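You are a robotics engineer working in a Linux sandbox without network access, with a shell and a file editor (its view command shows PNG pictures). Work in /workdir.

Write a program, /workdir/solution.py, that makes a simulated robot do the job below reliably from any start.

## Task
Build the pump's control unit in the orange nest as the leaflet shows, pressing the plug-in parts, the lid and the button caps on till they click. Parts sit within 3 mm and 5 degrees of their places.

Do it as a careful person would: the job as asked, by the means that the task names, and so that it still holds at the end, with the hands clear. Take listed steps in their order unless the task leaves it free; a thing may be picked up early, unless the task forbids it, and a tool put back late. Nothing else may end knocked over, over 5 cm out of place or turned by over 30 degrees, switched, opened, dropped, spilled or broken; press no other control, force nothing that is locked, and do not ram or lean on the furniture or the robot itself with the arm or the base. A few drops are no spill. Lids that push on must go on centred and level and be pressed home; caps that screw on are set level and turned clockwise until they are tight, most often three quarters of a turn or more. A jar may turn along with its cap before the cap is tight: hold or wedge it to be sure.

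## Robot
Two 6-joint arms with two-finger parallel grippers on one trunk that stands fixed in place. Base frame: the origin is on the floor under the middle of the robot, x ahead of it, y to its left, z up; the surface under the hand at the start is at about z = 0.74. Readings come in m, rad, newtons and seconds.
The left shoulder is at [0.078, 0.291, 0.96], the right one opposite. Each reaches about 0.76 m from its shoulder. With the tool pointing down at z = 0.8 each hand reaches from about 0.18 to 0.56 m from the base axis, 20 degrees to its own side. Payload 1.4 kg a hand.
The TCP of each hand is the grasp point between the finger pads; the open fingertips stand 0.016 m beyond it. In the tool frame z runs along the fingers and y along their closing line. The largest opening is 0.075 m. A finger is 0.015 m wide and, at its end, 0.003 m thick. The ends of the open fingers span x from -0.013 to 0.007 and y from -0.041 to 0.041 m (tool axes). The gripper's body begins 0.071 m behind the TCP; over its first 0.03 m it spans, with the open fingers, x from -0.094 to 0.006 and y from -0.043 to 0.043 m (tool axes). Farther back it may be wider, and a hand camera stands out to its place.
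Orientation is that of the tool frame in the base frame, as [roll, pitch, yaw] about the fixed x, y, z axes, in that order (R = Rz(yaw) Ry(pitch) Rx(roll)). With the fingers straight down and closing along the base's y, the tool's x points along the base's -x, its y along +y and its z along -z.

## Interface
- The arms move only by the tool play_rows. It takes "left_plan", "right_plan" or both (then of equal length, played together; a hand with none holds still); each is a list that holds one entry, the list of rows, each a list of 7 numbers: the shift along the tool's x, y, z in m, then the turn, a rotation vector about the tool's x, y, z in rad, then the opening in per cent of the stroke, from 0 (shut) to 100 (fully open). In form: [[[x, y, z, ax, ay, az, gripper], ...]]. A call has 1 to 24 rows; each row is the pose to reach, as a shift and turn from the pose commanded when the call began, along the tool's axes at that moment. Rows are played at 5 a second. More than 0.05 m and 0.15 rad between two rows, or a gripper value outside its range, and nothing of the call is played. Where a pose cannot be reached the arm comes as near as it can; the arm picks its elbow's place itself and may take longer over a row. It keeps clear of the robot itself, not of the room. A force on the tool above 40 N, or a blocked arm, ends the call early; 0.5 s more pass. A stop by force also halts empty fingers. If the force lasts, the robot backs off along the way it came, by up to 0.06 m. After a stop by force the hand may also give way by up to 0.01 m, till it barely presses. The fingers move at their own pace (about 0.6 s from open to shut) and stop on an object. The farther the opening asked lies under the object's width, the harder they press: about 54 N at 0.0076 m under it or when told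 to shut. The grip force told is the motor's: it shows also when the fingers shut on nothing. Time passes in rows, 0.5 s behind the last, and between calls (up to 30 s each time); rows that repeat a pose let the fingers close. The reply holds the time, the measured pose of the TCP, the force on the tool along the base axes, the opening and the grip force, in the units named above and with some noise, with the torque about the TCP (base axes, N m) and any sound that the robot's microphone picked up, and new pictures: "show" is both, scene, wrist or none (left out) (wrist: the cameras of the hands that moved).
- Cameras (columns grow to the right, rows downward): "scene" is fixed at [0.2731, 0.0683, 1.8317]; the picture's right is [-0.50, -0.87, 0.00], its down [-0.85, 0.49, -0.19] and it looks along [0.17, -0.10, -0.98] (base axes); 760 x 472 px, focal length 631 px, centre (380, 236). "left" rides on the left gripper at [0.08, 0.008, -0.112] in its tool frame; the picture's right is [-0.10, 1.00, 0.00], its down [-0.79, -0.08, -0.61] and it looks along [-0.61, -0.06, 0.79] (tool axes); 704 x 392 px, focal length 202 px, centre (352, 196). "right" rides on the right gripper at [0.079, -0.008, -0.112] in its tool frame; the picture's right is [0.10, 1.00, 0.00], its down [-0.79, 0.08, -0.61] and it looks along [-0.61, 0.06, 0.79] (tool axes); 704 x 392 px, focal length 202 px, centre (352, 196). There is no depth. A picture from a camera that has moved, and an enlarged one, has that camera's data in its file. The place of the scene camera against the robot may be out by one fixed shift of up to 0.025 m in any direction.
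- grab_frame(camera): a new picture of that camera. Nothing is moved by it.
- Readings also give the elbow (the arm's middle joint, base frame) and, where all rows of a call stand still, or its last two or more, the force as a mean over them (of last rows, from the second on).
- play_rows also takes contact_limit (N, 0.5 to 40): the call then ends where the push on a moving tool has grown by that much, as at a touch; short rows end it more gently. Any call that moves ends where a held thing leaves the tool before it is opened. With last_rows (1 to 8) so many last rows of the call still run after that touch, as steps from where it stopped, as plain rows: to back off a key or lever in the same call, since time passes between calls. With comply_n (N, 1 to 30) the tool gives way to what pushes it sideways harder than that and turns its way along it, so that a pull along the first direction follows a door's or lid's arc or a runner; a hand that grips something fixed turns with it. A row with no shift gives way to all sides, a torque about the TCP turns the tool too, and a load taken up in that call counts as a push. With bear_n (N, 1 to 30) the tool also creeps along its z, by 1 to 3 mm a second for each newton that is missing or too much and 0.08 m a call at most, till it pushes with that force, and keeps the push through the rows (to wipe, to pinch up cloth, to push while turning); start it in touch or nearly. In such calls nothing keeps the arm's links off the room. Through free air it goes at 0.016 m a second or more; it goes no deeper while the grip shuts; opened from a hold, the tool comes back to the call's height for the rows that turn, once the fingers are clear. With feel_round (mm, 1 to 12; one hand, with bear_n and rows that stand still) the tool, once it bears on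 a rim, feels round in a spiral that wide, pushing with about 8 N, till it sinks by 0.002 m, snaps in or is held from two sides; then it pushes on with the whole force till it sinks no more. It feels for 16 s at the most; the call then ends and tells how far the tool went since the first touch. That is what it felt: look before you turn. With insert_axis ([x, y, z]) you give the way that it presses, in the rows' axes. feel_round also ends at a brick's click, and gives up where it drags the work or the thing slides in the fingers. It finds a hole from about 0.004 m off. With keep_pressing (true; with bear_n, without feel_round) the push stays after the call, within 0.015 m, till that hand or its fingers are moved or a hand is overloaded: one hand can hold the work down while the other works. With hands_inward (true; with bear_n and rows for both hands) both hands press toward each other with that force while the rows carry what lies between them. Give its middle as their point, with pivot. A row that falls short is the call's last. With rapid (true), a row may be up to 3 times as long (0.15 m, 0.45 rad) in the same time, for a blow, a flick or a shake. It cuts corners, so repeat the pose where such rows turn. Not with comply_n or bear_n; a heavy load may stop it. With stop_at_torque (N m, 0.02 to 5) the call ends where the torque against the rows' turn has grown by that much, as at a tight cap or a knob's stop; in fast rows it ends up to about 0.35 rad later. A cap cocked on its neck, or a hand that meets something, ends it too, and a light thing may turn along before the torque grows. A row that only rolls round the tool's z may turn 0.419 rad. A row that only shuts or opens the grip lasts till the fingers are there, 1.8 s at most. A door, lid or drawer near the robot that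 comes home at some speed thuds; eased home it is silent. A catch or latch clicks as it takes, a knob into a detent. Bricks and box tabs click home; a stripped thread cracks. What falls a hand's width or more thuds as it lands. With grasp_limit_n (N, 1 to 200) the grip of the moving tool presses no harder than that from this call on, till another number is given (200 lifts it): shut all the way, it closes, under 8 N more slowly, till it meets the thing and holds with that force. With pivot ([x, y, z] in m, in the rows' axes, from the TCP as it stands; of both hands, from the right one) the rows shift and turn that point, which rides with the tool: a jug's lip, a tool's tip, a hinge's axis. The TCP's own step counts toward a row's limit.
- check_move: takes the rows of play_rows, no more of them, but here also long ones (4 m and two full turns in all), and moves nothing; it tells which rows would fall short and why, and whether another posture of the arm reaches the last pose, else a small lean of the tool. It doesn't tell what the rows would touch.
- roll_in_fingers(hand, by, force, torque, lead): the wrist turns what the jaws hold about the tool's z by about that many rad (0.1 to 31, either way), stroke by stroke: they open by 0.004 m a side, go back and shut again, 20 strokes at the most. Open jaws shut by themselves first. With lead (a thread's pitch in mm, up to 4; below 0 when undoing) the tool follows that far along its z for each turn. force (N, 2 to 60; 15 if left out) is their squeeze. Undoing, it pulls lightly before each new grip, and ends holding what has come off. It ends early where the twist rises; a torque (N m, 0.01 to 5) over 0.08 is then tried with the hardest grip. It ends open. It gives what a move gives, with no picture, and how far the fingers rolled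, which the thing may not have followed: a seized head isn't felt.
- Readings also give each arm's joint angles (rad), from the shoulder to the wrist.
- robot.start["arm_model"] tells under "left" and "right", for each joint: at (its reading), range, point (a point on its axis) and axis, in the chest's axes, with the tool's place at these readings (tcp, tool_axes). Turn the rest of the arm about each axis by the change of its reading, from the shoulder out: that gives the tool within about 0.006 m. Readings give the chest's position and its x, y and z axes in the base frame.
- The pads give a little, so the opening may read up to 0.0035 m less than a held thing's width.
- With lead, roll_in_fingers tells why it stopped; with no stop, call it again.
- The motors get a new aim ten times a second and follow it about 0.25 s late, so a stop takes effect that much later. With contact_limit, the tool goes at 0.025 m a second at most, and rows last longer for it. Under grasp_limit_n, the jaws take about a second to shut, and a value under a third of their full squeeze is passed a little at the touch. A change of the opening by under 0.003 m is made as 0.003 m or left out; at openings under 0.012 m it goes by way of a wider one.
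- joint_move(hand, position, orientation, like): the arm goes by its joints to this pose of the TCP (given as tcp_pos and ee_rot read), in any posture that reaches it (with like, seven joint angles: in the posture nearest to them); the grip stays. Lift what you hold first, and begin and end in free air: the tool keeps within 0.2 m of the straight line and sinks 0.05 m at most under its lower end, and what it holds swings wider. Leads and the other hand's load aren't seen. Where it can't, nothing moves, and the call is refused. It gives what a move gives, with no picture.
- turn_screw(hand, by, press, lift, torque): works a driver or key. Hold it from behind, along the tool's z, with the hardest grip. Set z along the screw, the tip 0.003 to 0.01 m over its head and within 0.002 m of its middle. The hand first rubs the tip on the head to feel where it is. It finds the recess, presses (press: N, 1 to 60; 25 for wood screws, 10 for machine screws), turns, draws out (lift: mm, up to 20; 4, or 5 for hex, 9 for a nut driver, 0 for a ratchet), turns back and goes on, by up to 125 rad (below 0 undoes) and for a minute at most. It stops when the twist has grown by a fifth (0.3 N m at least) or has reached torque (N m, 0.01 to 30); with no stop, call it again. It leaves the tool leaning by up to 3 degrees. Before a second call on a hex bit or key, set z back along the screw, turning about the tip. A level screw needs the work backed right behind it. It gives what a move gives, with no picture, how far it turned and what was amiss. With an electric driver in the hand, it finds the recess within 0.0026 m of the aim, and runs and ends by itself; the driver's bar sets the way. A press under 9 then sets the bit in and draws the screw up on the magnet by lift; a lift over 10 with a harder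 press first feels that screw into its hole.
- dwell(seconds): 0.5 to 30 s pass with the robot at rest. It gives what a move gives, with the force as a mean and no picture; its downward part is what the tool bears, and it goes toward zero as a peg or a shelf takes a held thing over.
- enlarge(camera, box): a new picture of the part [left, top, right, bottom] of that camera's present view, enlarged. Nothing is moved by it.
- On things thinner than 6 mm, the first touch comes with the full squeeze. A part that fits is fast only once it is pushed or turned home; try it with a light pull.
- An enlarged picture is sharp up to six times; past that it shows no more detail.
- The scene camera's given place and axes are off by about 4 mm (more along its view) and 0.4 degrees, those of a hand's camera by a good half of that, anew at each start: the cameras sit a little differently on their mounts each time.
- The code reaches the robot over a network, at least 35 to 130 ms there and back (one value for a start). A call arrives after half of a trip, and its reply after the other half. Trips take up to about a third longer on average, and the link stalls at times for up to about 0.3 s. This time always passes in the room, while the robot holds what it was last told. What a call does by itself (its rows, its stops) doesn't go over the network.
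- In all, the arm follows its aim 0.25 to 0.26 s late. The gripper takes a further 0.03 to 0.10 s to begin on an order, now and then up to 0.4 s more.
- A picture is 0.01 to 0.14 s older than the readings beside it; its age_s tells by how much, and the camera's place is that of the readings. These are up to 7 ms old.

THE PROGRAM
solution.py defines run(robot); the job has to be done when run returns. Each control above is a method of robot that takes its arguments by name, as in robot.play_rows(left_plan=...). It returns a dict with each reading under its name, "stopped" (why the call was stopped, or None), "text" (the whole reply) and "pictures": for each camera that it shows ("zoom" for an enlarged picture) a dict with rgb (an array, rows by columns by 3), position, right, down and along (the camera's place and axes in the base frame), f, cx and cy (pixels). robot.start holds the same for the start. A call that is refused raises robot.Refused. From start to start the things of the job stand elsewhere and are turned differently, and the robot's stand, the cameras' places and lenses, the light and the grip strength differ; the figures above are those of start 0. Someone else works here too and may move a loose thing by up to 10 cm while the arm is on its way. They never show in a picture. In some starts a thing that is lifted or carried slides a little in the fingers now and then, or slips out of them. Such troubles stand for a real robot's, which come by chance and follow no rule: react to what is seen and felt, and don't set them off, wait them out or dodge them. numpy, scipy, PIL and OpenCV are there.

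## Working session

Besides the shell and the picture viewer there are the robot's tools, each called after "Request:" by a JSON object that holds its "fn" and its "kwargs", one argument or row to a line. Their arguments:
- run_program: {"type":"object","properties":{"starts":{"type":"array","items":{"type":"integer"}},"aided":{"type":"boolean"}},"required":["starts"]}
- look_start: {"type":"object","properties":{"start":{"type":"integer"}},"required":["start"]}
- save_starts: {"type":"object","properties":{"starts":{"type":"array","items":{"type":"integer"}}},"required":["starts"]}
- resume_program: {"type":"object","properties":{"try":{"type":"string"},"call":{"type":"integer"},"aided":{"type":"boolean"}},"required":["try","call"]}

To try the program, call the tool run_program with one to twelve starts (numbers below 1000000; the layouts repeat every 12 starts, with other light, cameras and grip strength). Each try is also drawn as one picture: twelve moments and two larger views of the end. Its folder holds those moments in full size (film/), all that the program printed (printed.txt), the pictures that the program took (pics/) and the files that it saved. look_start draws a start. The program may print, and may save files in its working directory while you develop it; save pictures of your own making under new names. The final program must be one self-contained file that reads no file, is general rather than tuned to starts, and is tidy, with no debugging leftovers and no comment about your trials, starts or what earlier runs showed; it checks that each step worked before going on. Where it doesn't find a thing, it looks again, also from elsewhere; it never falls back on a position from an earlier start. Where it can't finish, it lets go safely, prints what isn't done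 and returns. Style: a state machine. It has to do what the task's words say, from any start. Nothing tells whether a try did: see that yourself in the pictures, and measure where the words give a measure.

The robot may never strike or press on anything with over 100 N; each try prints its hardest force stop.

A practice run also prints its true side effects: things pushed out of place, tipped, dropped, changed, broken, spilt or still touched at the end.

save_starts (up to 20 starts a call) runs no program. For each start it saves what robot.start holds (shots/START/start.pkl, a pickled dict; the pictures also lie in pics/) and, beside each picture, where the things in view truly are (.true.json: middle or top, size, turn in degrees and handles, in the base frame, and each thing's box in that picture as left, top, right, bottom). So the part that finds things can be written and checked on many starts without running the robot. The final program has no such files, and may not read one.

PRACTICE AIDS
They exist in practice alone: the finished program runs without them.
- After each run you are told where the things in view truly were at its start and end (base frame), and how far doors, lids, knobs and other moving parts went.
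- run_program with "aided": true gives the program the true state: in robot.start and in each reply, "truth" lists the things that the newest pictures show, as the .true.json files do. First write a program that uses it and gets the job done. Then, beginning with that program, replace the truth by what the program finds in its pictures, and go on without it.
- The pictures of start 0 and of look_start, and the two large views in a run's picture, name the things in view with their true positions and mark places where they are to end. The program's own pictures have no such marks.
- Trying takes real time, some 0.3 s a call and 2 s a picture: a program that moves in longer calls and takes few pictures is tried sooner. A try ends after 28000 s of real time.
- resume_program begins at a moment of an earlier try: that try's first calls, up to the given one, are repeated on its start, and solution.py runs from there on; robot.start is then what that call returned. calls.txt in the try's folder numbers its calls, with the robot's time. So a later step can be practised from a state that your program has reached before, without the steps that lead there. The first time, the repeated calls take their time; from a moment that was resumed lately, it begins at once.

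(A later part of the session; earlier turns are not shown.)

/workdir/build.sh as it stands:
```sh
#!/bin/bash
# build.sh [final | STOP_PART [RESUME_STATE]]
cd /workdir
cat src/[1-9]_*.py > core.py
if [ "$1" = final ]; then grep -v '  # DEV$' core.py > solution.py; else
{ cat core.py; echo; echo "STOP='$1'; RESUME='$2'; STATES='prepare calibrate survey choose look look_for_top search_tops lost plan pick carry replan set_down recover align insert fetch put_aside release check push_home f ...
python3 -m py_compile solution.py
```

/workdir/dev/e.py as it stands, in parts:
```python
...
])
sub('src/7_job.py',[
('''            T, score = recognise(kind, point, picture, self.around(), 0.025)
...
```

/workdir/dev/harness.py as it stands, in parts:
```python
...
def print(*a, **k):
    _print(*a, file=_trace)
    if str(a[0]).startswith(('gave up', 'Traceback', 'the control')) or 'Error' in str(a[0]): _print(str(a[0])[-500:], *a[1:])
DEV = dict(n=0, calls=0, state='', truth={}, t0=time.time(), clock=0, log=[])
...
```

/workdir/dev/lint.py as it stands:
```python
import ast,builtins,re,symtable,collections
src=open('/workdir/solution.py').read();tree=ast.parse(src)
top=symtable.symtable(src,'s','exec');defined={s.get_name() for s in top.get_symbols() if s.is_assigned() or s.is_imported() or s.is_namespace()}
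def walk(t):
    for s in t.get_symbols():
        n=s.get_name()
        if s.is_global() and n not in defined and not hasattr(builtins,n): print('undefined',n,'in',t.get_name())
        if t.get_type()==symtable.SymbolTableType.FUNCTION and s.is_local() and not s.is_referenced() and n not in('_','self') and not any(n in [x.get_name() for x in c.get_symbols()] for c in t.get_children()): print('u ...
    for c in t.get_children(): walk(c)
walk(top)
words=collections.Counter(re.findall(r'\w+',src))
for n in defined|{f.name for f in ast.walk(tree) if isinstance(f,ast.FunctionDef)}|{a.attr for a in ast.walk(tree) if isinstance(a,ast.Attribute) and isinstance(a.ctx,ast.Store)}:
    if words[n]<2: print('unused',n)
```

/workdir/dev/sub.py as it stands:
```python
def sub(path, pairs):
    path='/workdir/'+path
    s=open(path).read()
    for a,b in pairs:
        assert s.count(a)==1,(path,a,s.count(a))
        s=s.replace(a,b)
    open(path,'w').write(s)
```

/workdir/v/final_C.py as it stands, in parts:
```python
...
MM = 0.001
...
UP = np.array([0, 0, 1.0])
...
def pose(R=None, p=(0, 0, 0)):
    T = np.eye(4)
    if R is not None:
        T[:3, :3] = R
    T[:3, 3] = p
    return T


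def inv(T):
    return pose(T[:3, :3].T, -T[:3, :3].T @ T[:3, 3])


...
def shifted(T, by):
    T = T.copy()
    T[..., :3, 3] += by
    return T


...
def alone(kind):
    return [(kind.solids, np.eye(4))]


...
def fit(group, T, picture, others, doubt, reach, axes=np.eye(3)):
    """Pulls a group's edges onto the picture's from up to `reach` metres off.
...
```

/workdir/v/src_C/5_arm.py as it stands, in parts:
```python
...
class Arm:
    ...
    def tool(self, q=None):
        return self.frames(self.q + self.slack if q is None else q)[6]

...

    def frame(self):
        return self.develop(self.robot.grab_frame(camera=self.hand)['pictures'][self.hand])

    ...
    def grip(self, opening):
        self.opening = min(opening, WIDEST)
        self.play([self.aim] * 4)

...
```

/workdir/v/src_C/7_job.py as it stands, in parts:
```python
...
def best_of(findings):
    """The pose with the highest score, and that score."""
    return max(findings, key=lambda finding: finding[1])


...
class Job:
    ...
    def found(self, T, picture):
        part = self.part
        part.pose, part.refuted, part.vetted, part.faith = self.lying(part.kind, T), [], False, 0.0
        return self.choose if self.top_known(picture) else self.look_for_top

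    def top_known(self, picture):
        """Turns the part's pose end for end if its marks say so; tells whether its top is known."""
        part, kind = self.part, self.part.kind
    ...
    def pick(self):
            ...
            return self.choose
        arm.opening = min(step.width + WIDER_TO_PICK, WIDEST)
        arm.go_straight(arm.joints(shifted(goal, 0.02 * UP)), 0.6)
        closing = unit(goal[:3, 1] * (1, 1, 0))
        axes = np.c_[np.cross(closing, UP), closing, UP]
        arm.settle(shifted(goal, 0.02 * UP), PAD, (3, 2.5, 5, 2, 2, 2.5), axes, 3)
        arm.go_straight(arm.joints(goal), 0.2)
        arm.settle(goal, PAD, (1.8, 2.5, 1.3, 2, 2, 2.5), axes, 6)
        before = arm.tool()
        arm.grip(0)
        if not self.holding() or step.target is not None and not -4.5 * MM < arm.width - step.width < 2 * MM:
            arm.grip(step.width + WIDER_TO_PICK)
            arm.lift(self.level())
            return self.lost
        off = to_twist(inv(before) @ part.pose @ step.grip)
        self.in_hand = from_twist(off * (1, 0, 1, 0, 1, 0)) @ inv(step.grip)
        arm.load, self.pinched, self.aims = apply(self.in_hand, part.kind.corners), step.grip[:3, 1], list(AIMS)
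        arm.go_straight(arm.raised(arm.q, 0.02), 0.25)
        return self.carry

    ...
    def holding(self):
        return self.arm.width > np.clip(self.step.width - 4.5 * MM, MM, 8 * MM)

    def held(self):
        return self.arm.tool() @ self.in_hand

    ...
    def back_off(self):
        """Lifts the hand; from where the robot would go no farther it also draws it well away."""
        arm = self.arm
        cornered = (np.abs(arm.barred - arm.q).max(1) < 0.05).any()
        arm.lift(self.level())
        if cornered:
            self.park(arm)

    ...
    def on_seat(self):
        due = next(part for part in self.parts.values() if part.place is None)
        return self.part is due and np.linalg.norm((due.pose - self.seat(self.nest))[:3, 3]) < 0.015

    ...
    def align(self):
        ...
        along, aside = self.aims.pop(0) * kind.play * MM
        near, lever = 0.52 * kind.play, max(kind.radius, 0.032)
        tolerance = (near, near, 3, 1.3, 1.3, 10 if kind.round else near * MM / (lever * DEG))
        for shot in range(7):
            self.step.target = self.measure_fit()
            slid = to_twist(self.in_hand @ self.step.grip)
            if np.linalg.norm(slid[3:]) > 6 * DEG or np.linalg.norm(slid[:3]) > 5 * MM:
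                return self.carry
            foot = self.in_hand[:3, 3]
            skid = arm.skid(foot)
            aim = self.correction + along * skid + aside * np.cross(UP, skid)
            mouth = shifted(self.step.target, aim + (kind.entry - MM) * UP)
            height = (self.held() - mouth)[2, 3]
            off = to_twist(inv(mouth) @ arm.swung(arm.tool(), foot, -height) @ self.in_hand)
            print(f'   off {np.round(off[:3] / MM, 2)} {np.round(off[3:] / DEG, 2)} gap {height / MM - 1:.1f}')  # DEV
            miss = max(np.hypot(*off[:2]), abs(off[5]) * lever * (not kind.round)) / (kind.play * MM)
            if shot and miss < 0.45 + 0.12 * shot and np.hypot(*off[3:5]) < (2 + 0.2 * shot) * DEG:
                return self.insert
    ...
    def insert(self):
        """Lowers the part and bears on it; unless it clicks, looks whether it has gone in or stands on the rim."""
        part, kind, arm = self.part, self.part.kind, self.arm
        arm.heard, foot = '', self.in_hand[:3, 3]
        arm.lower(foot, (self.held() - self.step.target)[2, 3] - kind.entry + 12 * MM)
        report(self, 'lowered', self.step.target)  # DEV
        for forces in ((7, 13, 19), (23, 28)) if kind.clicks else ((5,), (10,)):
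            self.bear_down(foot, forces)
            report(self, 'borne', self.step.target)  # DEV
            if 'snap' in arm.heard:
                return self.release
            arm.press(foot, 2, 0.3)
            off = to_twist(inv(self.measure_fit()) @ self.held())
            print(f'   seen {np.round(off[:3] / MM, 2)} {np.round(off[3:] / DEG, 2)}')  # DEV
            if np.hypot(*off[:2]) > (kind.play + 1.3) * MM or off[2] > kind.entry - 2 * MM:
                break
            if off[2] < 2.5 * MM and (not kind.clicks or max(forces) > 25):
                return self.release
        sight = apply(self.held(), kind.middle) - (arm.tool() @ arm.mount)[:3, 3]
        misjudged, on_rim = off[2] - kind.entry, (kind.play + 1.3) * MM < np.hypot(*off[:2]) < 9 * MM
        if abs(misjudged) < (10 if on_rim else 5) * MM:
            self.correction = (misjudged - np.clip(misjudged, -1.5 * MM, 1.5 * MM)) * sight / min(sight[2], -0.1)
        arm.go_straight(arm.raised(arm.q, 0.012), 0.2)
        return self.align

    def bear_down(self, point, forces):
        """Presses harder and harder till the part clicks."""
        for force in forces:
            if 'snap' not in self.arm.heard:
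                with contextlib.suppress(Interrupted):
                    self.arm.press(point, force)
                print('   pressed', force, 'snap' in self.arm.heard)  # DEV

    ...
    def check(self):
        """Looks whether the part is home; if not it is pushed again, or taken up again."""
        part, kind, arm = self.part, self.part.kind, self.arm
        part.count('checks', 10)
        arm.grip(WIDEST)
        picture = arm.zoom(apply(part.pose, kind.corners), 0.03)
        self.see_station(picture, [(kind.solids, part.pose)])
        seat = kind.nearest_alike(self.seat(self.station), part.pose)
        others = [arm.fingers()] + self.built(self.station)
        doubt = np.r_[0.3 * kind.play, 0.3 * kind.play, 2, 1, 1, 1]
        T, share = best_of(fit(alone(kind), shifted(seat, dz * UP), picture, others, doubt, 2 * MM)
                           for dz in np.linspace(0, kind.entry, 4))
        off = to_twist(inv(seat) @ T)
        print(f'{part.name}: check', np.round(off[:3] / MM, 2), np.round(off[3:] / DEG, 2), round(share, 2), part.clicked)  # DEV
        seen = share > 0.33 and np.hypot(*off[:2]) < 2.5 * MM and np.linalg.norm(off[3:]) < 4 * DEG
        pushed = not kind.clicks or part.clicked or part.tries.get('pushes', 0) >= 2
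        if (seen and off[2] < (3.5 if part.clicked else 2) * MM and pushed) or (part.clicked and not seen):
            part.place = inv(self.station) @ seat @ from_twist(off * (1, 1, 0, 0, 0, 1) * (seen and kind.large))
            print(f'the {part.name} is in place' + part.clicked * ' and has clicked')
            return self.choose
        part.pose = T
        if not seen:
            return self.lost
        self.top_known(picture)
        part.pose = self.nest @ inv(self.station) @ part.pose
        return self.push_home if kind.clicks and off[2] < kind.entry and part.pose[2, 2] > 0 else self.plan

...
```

View /workdir/v/o.png

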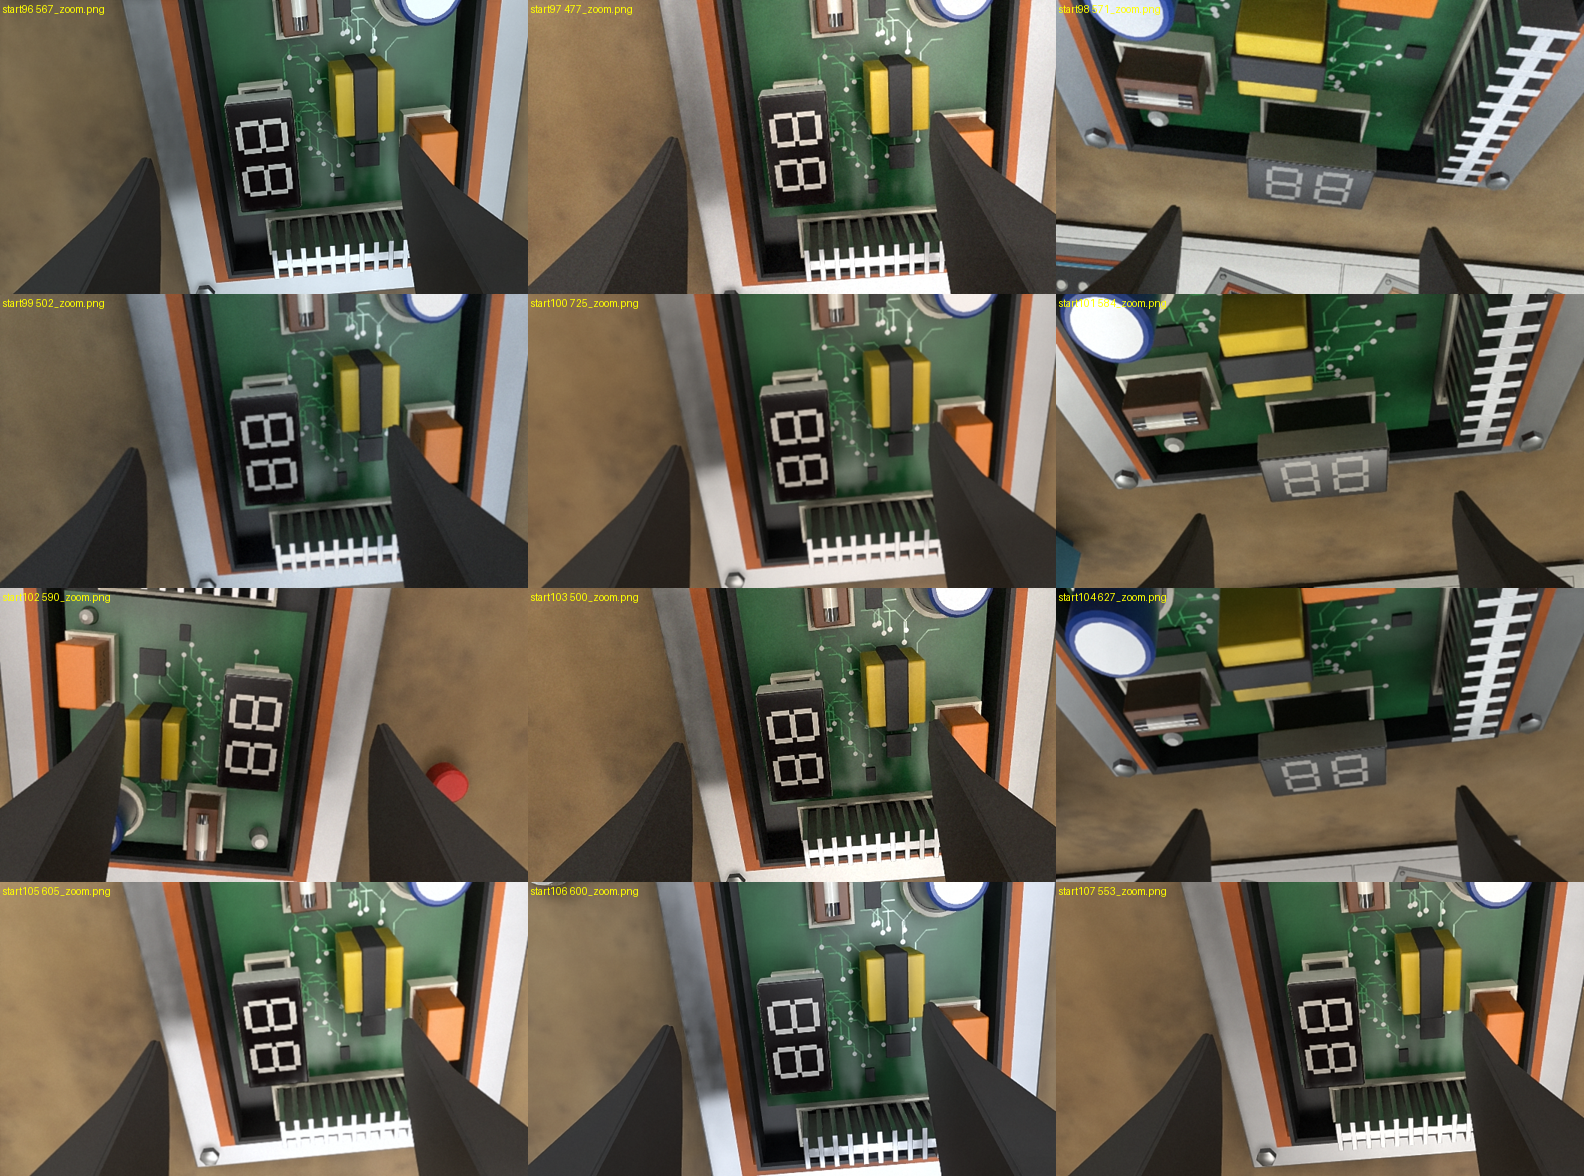

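```bash
cd /workdir/dev && python3 - <<'E'
from sub import sub
sub('src/7_job.py',[
('''        """Looks whether the part is home; if not it is pushed again, or taken up again."""
''','''        """Looks whether the part is home; if not it is pushed again or, unless it has clicked, taken up again."""
'''),
('''        T, share = best_of(fit(alone(kind), shifted(seat, dz * UP), picture, others, doubt, 2 * MM)
                           for dz in np.linspace(0, kind.entry, 4))
''','''        fits = [fit(alone(kind), shifted(seat, dz * UP), picture, others, doubt, 2 * MM)
                for dz in np.linspace(0, kind.entry, 4)]
        # Heights hardly show from steeply above, so a click speaks for the lower poses.
        T, share = max(fits, key=lambda found: found[1] - 15 * part.clicked * abs(found[0] - seat)[2, 3])
'''),
('''        pushed = not kind.clicks or part.clicked or part.tries.get('pushes', 0) >= 2
        if (seen and off[2] < (3.5 if part.clicked else 2) * MM and pushed) or (part.clicked and not seen):
''','''        pushes = part.tries.get('pushes', 0)
        if part.clicked:
            home = not seen or off[2] < 3.5 * MM or pushes > 0
        else:
            home = seen and off[2] < 2 * MM and (not kind.clicks or pushes >= 2)
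        if home:
'''),
('''        self.top_known(picture)
        part.pose = self.nest @ inv(self.station) @ part.pose
        return self.push_home if kind.clicks and off[2] < kind.entry and part.pose[2, 2] > 0 else self.plan
''','''        if not part.clicked:
            self.top_known(picture)
        part.pose = self.nest @ inv(self.station) @ part.pose
        entered = kind.clicks and off[2] < kind.entry and part.pose[2, 2] > 0
        return self.push_home if part.clicked or entered else self.plan
'''),
])
E
cd .. && ./build.sh && grep -n "clicked" src/7_job.py | cut -c1-170; grep -n "heard" src/5_arm.py | cut -c1-200; for s in 026_start58 026_start59 027_start70; do grep -B3 -A22 "fuse carrier: check" runs/$s/trace.txt | grep -v "fit \|off \[" | head -16; echo; done | cut -c1-160
```

```text
33:        self.clicked = False
581:            part.pose, part.clicked, self.in_hand, arm.load = self.held(), False, None, np.zeros((0, 3))
707:        self.part.clicked = 'snap' in self.arm.heard
711:        """Looks whether the part is home; if not it is pushed again or, unless it has clicked, taken up again."""
723:        T, share = max(fits, key=lambda found: found[1] - 15 * part.clicked * abs(found[0] - seat)[2, 3])
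725:        print(f'{part.name}: check', np.round(off[:3] / MM, 2), np.round(off[3:] / DEG, 2), round(share, 2), part.clicked)  # DEV
728:        if part.clicked:
734:            print(f'the {part.name} is in place' + part.clicked * ' and has clicked')
739:        if not part.clicked:
743:        return self.push_home if part.clicked or entered else self.plan
766:        part.clicked |= 'snap' in arm.heard
152:        self.opening, self.load, self.heard = WIDEST, np.zeros((0, 3)), ''
257:            self.heard += reply['text']
   borne [ 4.42  1.54 -3.68] [ 0.31 -0.65  0.39] True
[527 1066s 1653r] release fuse carrier
[531 1074s 1663r] check fuse carrier
fuse carrier: check [-0.92  0.24  5.25] [-0.53 -1.2  -0.26] 0.61 True
[533 1076s 1666r] push_home fuse carrier
   pressed 12 False
   pressed 20 False
   pressed 27 False
      > 548 stopped in row 7 (left hand): the arm was blocked (hand on something outside); the commanded pose is now the measured one
   pressed 33 False
[551 1114s 1713r] check fuse carrier
fuse carrier: check [ 0.16  0.24 -0.24] [ 0.77 -0.54  0.29] 0.55 True
[553 1116s 1716r] choose fuse carrier
[553 1116s 1716r] plan display
      right w=40 [405 -61 758] tilt 38 q [ 26  40 106  21  37  68] -> bench up=1.0 [327  -7 776] tilt -40 q [ 66  61  77  63 -35  57]
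[553 1116s 1717r] pick display

   borne [-1.39 -1.47 -2.74] [-1.05  0.26  0.44] True
[518 1096s 1562r] release fuse carrier
[522 1104s 1573r] check fuse carrier
fuse carrier: check [-0.   -0.27  5.81] [ 0.1   3.67 -0.05] 0.59 True
[524 1106s 1576r] push_home fuse carrier
   pressed 12 False
   pressed 20 False
   pressed 27 False
      > 549 stopped in row 8 (left hand): the arm was blocked (hand on something outside); the commanded pose is now the measured one
   pressed 33 False
[552 1165s 1636r] check fuse carrier
fuse carrier: check [ 0.11 -0.13 -0.12] [-0.1  -0.63  0.68] 0.57 True
[554 1167s 1639r] choose fuse carrier
[554 1167s 1639r] plan display
      left w=40 [418 -30 759] tilt 2 q [-39  64  56  59   4  69] -> bench up=0.2 [350 311 759] tilt 2 q [ -5  26 128  26  -1 -83]
[554 1167s 1641r] pick display

   borne [ 3.79  2.   -3.37] [-0.   -0.71  0.12] True
[435 848s 1149r] release fuse carrier
[439 856s 1159r] check fuse carrier
fuse carrier: check [-0.38 -0.03  6.55] [-0.85 -3.13 -0.21] 0.6 True
[441 857s 1162r] push_home fuse carrier
   pressed 12 False
   pressed 20 False
   pressed 27 False
      > 459 stopped in row 7 (left hand): the arm was blocked (hand on something outside); the commanded pose is now the measured one
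   pressed 33 False
[462 897s 1209r] check fuse carrier
fuse carrier: check [-0.17 -0.23 -0.39] [-0.19  0.3   0.16] 0.61 True
[464 899s 1212r] choose fuse carrier
[464 899s 1212r] plan display
      right w=40 [404 -61 758] tilt 38 q [ 26  40 106  21  37  68] -> bench up=1.0 [327  -7 776] tilt -40 q [ 66  61  76  63 -34  57]
[464 899s 1214r] pick display
```

```bash
cd /workdir && sed -n 232,420p src/5_arm.py
```

```text
    # -------- plain moves

    def jump(self, q):
        """Goes to a posture by the robot's own joint move, which also tells us what it is commanded to."""
        T, s = links(self.side, q)[6], self.side
        like = [-s * q[0], q[1], 0, q[2], q[3], math.pi / 2 + s * q[4], s * q[5]]
        self.read(self.robot.joint_move(hand=self.hand, position=T[:3, 3].tolist(), like=[float(v) for v in like],
                                        orientation=Rotation.from_matrix(T[:3, :3]).as_euler('xyz').tolist()))
        self.aim = q

    def play(self, path):
        """Commands these postures, a row each, or more where a step is too long for one."""
        ahead = list(np.clip(path, LOWEST - (0, 0, 0.05, 0, 0, 0), HIGHEST))
        while ahead:
            start, rows = inv(links(self.side, self.aim)[6]), [np.zeros(6)]
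            while ahead and len(rows) <= 24 and np.linalg.norm(rows[-1][3:]) < 2:
                row = to_twist(start @ links(self.side, ahead[0])[6])
                if row_length(row - rows[-1]) > 1.18:
                    ahead.insert(0, (self.aim + ahead[0]) / 2)
                else:
                    rows.append(row)
                    self.aim = ahead.pop(0)
            plan = [[*row.tolist(), float(100 * self.opening / WIDEST)] for row in rows[1:]]
            reply = self.robot.play_rows(**{self.hand + '_plan': [plan]})
            self.heard += reply['text']
            self.read(reply)
            self.slack = -BACKLASH * np.tanh((self.aim - self.q) / 0.002)
            short = 'out of reach' in reply['text']
            if short:
                self.barred = np.r_[self.barred, [self.q]]
            if short or reply['stopped']:
                self.aim = self.q
                raise Interrupted(reply['stopped'] or 'a pose was out of reach')

    def glide(self, waypoints, pace=1.0):
        """Follows straight lines in joint space, with a gentle start and end."""
        path = [self.aim, *np.clip(waypoints, LOWEST - (0, 0, 0.05, 0, 0, 0), HIGHEST)]
        path = np.concatenate([path[:1]] + [np.linspace(a, b, 7)[1:] for a, b in zip(path, path[1:])])
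        tools = [links(self.side, q)[6] for q in path]
        steps = np.array([to_twist(inv(a) @ b) for a, b in zip(tools, tools[1:])])
        along = np.r_[0, np.cumsum(row_length(steps) + 1e-6)]
        count = math.ceil(along[-1] / pace) + 2
        k = np.arange(count)
        speed = np.minimum(np.minimum(k + 1, count - k) / 3, 1)
        marks = np.cumsum(speed) / speed.sum() * along[-1]
        self.play(np.array([np.interp(np.r_[marks, along[-1]], along, joint) for joint in path.T]).T)

    def grip(self, opening):
        self.opening = min(opening, WIDEST)
        self.play([self.aim] * 4)

    def raised(self, q, by):
        """The posture that much higher, leaning outward if the arm needs it."""
        T = shifted(self.tool(q), by * UP)
        lean = 2 * DEG * np.array([math.sin(q[0]), -math.cos(q[0]), 0])
        for k in range(30):
            higher = self.joints(turned(T, k * lean, T[:3, 3]))
            if self.room(higher) > np.clip(self.room(q) - 0.01, -0.02, 0.04):
                return higher
        return q - np.array([0, 2.5, 0, 0, 0, 0]) * by

    def above(self, q, level):
        """The posture raised till the gripper and its load are above a level."""
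        points = np.concatenate([hull(self.opening), self.load])
        for _ in range(3):
            placed = apply(self.tool(q), points)
            short = (np.maximum(level, BENCH + stand(placed - (0.02, 0, 0))) - placed[:, 2]).max()
            if short > MM:
                q = self.raised(q, short)
        return q

    def go(self, q, pace=1.0, via=()):
        """Glides to a posture, commanding as much more as friction will hold back."""
        before = via[-1] if len(via) else self.q
        self.glide([*via, q + STICTION * np.clip((q - before) / (0.5 * DEG), -1, 1)], pace)

    def go_straight(self, q, pace=0.4):
        a, b = self.tool(), self.tool(q)
        way = to_twist(inv(a) @ b)
        via = [self.joints(a @ from_twist(way * part)) for part in (0.25, 0.5, 0.75)]
        self.go(q, pace, [step for step in via if self.room(step) > -0.05])

    def lift(self, level):
        higher = self.above(self.q, level)
        if self.tool(higher)[2, 3] > self.tool()[2, 3] + 6 * MM:
            self.go_straight(higher)

    def travel(self, q, level):
        """Goes to above a posture, keeping above a level on the way."""
        self.lift(level)
        path = [self.above(step, level) for step in np.linspace(self.q, self.above(q, level), 7)[1:]]
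        self.go(path[-1], 1.0, path[:-1])
        self.aim = self.q + np.clip(self.aim - self.q, -1.5 * STICTION, 1.5 * STICTION)

    # -------- fine moves

    def settle(self, goal, point, tolerance, axes=np.eye(3), tries=12):
        """Brings a point of the tool to its place at the goal in spite of the joints' stick and slip.

        tolerance is three shifts in mm along `axes` and three turns in degrees. Every joint that
        moves lands a little at random, so each try moves only those that are worth it. The light
        joints get there with a fading shake, which leaves them in the middle of their friction.
        It ends early where the tool touches something."""
        scale = np.block([[axes.T, np.zeros((3, 3))], [np.zeros((3, 3)), np.eye(3)]])
        scale /= (np.array(tolerance) * np.repeat([MM, DEG], 3))[:, None]
        choices = np.array(list(itertools.product((0, 1), repeat=6)))[1:]
        extra, self.slack = np.zeros(6), np.zeros(6)
        for attempt in range(tries):
            error = scale @ gap(self.tool(), goal, point)
            if attempt and error @ error < 1:
                return True
            J = scale @ self.rates(point)
            steps = np.linalg.pinv(J * choices[:, None]) @ error * choices
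            left = ((error - steps @ J.T) ** 2).sum(1)
            scatter = choices @ ((J * SCATTER) ** 2).sum(0)
            merit = np.where(left < 0.6, left + 0.3 * scatter, 1e3 + left) + 1e6 * (choices[:, 0] + attempt == 0)
            step = steps[merit.argmin()]
            before, way = self.q, np.sign(step)
            push, shake = way * STICTION * (1 - SHAKEN), np.abs(way) * STICTION * SHAKEN
            aim = self.drawn_in(before + step) + push + way * extra
            self.play([aim + size * shake for size in (3, -3, 2.5, -2, 1.5, -1, 0)])
            if (np.abs(self.aim - self.q) > 4 * STICTION + 0.3 * DEG).any():
                self.play([self.q] * 2)
                break
            stuck = (push != 0) & ((self.q - before) * way < 0.1 * DEG)
            self.aim = self.aim - np.where(step == 0, 0.5, 0.35) * ~stuck * (self.aim - self.q - push)
            extra, self.slack = stuck * (extra + 0.1 * DEG), np.zeros(6)
        return False

    def come_down(self, goal, point):
        """Lines up straight above a goal, and goes down to it."""
        q = self.joints(goal)
        above = self.raised(q, 0.02)
        self.go_straight(above, 0.5)
        self.settle(self.tool(above), point, (1.8, 1.8, 5, 2, 2, 1.5), tries=4)
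        self.go_straight(q, 0.3)

    def skid(self, point):
        """The level direction in which the soft joints let a point of the tool slide as it bears on something."""
        J = jacobian(self.frames(self.q), apply(self.tool(), point))[:3]
        return unit(J / STIFFNESS @ J[2] * (1, 1, 0))

    def swung(self, T, point, by):
        """The tool pose reached from T by the shoulder joint alone when a point of the tool has risen by that much."""
        q = self.joints(T)
        start, step = self.tool(q), np.array([0, 1.0, 0, 0, 0, 0])
        rate = gap(start, self.tool(q + 0.01 * step), point)[2] / 0.01
        return self.tool(q + step * by / rate) @ inv(start) @ T

    def lower(self, point, by):
        """Lowers a point of the tool by the shoulder joint alone, so that the others stay where they are."""
        aim = self.q.copy()
        aim[1] += STICTION[1] - by / self.rates(point)[2, 1]
        self.play(np.linspace(self.aim, aim, 7)[[1, 2, 3, 4, 5, 6, 6]])

    def press(self, point, force, pace=0.15):
        """Pushes straight down at a point of the tool, by commanding what the soft joints will give."""
        J = jacobian(self.frames(self.q), apply(self.tool(), point))
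        self.glide([self.q - force * J[2] / STIFFNESS], pace)
```

```bash
cd /workdir && cat runs/02[4-9]_*/trace.txt runs/03*/trace.txt 2>/dev/null | grep "^      >" | sed -E 's/^ +> [0-9]+ //; s/[0-9]+(\.[0-9]+)?/N/g' | cut -c1-150 | sort | uniq -c | sort -rn | head -14; echo; python3 - <<'E'
import glob,re,collections
c=collections.Counter();d=collections.Counter()
for f in sorted(glob.glob('/workdir/runs/0[23]*_start*/trace.txt')):
    if int(f.split('/')[3][:3])<24: continue
    st=''
    for l in open(f):
        m=re.match(r'\[\d+ \d+s \d+r\] (\w+)',l)
        if m: st=m[1]
        if l.startswith('      >') and 'snap' in l: c[st]+=1
        if l.startswith('move interrupted') and 'left the tool' not in l: d[st,re.sub(r'\d+','N',l[18:90])]+=1
print(c)
for k,v in d.most_common(): print(v,k)
E
```

```text
    580 heard: snap
     57 stopped in row N (left hand): the held thing left the tool; the commanded pose is now the measured one
     25 stopped in row N (right hand): the held thing left the tool; the commanded pose is now the measured one
     16 stopped in row N (right hand): the arm was blocked; the commanded pose is now the measured one
      9 stopped in row N (left hand): the arm was blocked (hand on something outside); the commanded pose is now the measured one
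      7 heard: thud
      5 stopped in row N (left hand): the arm was blocked; the commanded pose is now the measured one
      4 stopped in row N (left hand): the force on the tool passed its limit at N N (the readings are from after the stop); the commanded pose is now the meas
      3 stopped in row N (right hand): the arm was blocked (hand on something outside); the commanded pose is now the measured one
      3 heard: snap | stopped in row N (right hand): the arm was blocked; the commanded pose is now the measured one
      2 the left forearm leant on something, up to N N
      2 heard: thud, thud, thud
      1 the left upper arm leant on something, up to N N
      1 heard: thud | stopped in row N (right hand): the held thing left the tool; the commanded pose is now the measured one

Counter({'insert': 577, 'push_home': 7})
67 ('carry', 'forced\n')
6 ('pick', 'a pose was out of reach\n')
2 ('align', 'stopped in row N (left hand): the arm was blocked; the commanded pose is')
2 ('align', 'stopped in row N (left hand): the force on the tool passed its limit at')
2 ('align', 'stopped in row N (left hand): the force on the tool passed its limit at ')
1 ('align', 'stopped in row N (left hand): the arm was blocked; the commanded pose i')
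```

```bash
cd /workdir/dev && python3 - <<'E'
from sub import sub
sub('src/7_job.py',[
('''        before = arm.tool()
        arm.grip(0)
''','''        before, arm.heard = arm.tool(), ''
        arm.grip(0)
'''),
('''        arm.heard, foot = '', self.in_hand[:3, 3]
''','''        foot = self.in_hand[:3, 3]
'''),
('''            arm.grip(0)
            if self.holding():
                self.back_off()
                return self.carry
            part.pose, part.clicked, self.in_hand, arm.load = self.held(), False, None, np.zeros((0, 3))
''','''            arm.grip(0)
            part.pose = self.held()
            part.clicked = arm.clicked() and self.on_seat()
            if self.holding() and not part.clicked:
                self.back_off()
                return self.carry
            self.in_hand, arm.load = None, np.zeros((0, 3))
'''),
('''            if 'snap' in arm.heard:
                return self.release
''','''            if arm.clicked():
                return self.release
'''),
("            if 'snap' not in self.arm.heard:\n","            if not self.arm.clicked():\n"),
("        self.part.clicked = 'snap' in self.arm.heard\n","        self.part.clicked = self.arm.clicked()\n"),
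("        part.clicked |= 'snap' in arm.heard\n","        part.clicked |= arm.clicked()\n"),
])
sub('src/5_arm.py',[
('''    def frame(self):
''','''    def clicked(self):
        return 'snap' in self.heard

    def frame(self):
'''),
])
E
cd .. && sed -n 196,222p src/5_arm.py; grep -n "part\.pose\|\.pose" src/7_job.py | sed -n 1,200p | awk -F: '$1>480 && $1<600' | cut -c1-170
```

```text
        return np.minimum(np.minimum(q - LOWEST, HIGHEST - q).min(-1), self.bend(q))

    def strain(self, q, least=0.08):
        """0 for an easy posture, more near the joints' ends, infinite at them."""
        cost = (ramp(np.minimum(q - LOWEST, HIGHEST - q), 0.4, 0.08) ** 2).sum(-1)
        cost = cost + 7 * ramp(self.bend(q), 0.56, 0.08) ** 2
        cost = cost + 5 * (np.abs(q[..., None, :] - self.barred).max(-1) < 0.35).sum(-1)
        return np.where(self.room(q) > least, cost, np.inf)

    def rates(self, point):
        """How a point of the tool moves and turns with each joint's reading."""
        T = self.tool(self.q)
        return np.array([gap(T, self.tool(self.q + 1e-3 * step), point) for step in np.eye(6)]).T / 1e-3

    def fingers(self):
        return gripper_solids(self.width), self.tool()

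    # -------- pictures

    def develop(self, shot):
        self.q = joints_for(self.side, camera_pose(shot) @ inv(camera_mount(self.side)))
        return Picture(shot['rgb'] * self.gain, self.tool() @ self.mount, shot['f'], shot['cx'], shot['cy'])

    def clicked(self):
        return 'snap' in self.heard

    def frame(self):
546:        self.part.leads, self.part.pose = [np.r_[apply(self.part.pose, kind.middle)[:2], BENCH]], None
558:        part.pose = rested(part.kind, part.pose, 0.03)
564:        self.part.pose = self.held()
578:            part.pose = self.held()
589:        return self.look if part.pose is None else self.check if self.on_seat() else self.lost
```

```bash
cd /workdir && ./build.sh final && python3 dev/lint.py | grep -v "unused local"; awk 'length>120' solution.py | wc -l; grep -c "DEV" solution.py; diff v/final_C.py solution.py; cp solution.py v/final_D.py; rm -rf v/src_D; cp -r src v/src_D
```

```text
0
0
969a970,972
>     def clicked(self):
>         return 'snap' in self.heard
> 
1860c1863
<         before = arm.tool()
---
>         before, arm.heard = arm.tool(), ''
1989c1992,1994
<             if self.holding():
---
>             part.pose = self.held()
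>             part.clicked = arm.clicked() and self.on_seat()
>             if self.holding() and not part.clicked:
1992c1997
<             part.pose, part.clicked, self.in_hand, arm.load = self.held(), False, None, np.zeros((0, 3))
---
>             self.in_hand, arm.load = None, np.zeros((0, 3))
2085c2090
<         arm.heard, foot = '', self.in_hand[:3, 3]
---
>         foot = self.in_hand[:3, 3]
2089c2094
<             if 'snap' in arm.heard:
---
>             if arm.clicked():
2107c2112
<             if 'snap' not in self.arm.heard:
---
>             if not self.arm.clicked():
2113c2118
<         self.part.clicked = 'snap' in self.arm.heard
---
>         self.part.clicked = self.arm.clicked()
2117c2122
<         """Looks whether the part is home; if not it is pushed again, or taken up again."""
---
>         """Looks whether the part is home; if not it is pushed again or, unless it has clicked, taken up again."""
2126,2127c2131,2134
<         T, share = best_of(fit(alone(kind), shifted(seat, dz * UP), picture, others, doubt, 2 * MM)
<                            for dz in np.linspace(0, kind.entry, 4))
---
>         fits = [fit(alone(kind), shifted(seat, dz * UP), picture, others, doubt, 2 * MM)
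>                 for dz in np.linspace(0, kind.entry, 4)]
>         # Heights hardly show from steeply above, so a click speaks for the lower poses.
>         T, share = max(fits, key=lambda found: found[1] - 15 * part.clicked * abs(found[0] - seat)[2, 3])
2130,2131c2137,2142
<         pushed = not kind.clicks or part.clicked or part.tries.get('pushes', 0) >= 2
<         if (seen and off[2] < (3.5 if part.clicked else 2) * MM and pushed) or (part.clicked and not seen):
---
>         pushes = part.tries.get('pushes', 0)
>         if part.clicked:
>             home = not seen or off[2] < 3.5 * MM or pushes > 0
>         else:
>             home = seen and off[2] < 2 * MM and (not kind.clicks or pushes >= 2)
>         if home:
2138c2149,2150
<         self.top_known(picture)
---
>         if not part.clicked:
>             self.top_known(picture)
2140c2152,2153
<         return self.push_home if kind.clicks and off[2] < kind.entry and part.pose[2, 2] > 0 else self.plan
---
>         entered = kind.clicks and off[2] < kind.entry and part.pose[2, 2] > 0
>         return self.push_home if part.clicked or entered else self.plan
2163c2176
<         part.clicked |= 'snap' in arm.heard
---
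>         part.clicked |= arm.clicked()
```

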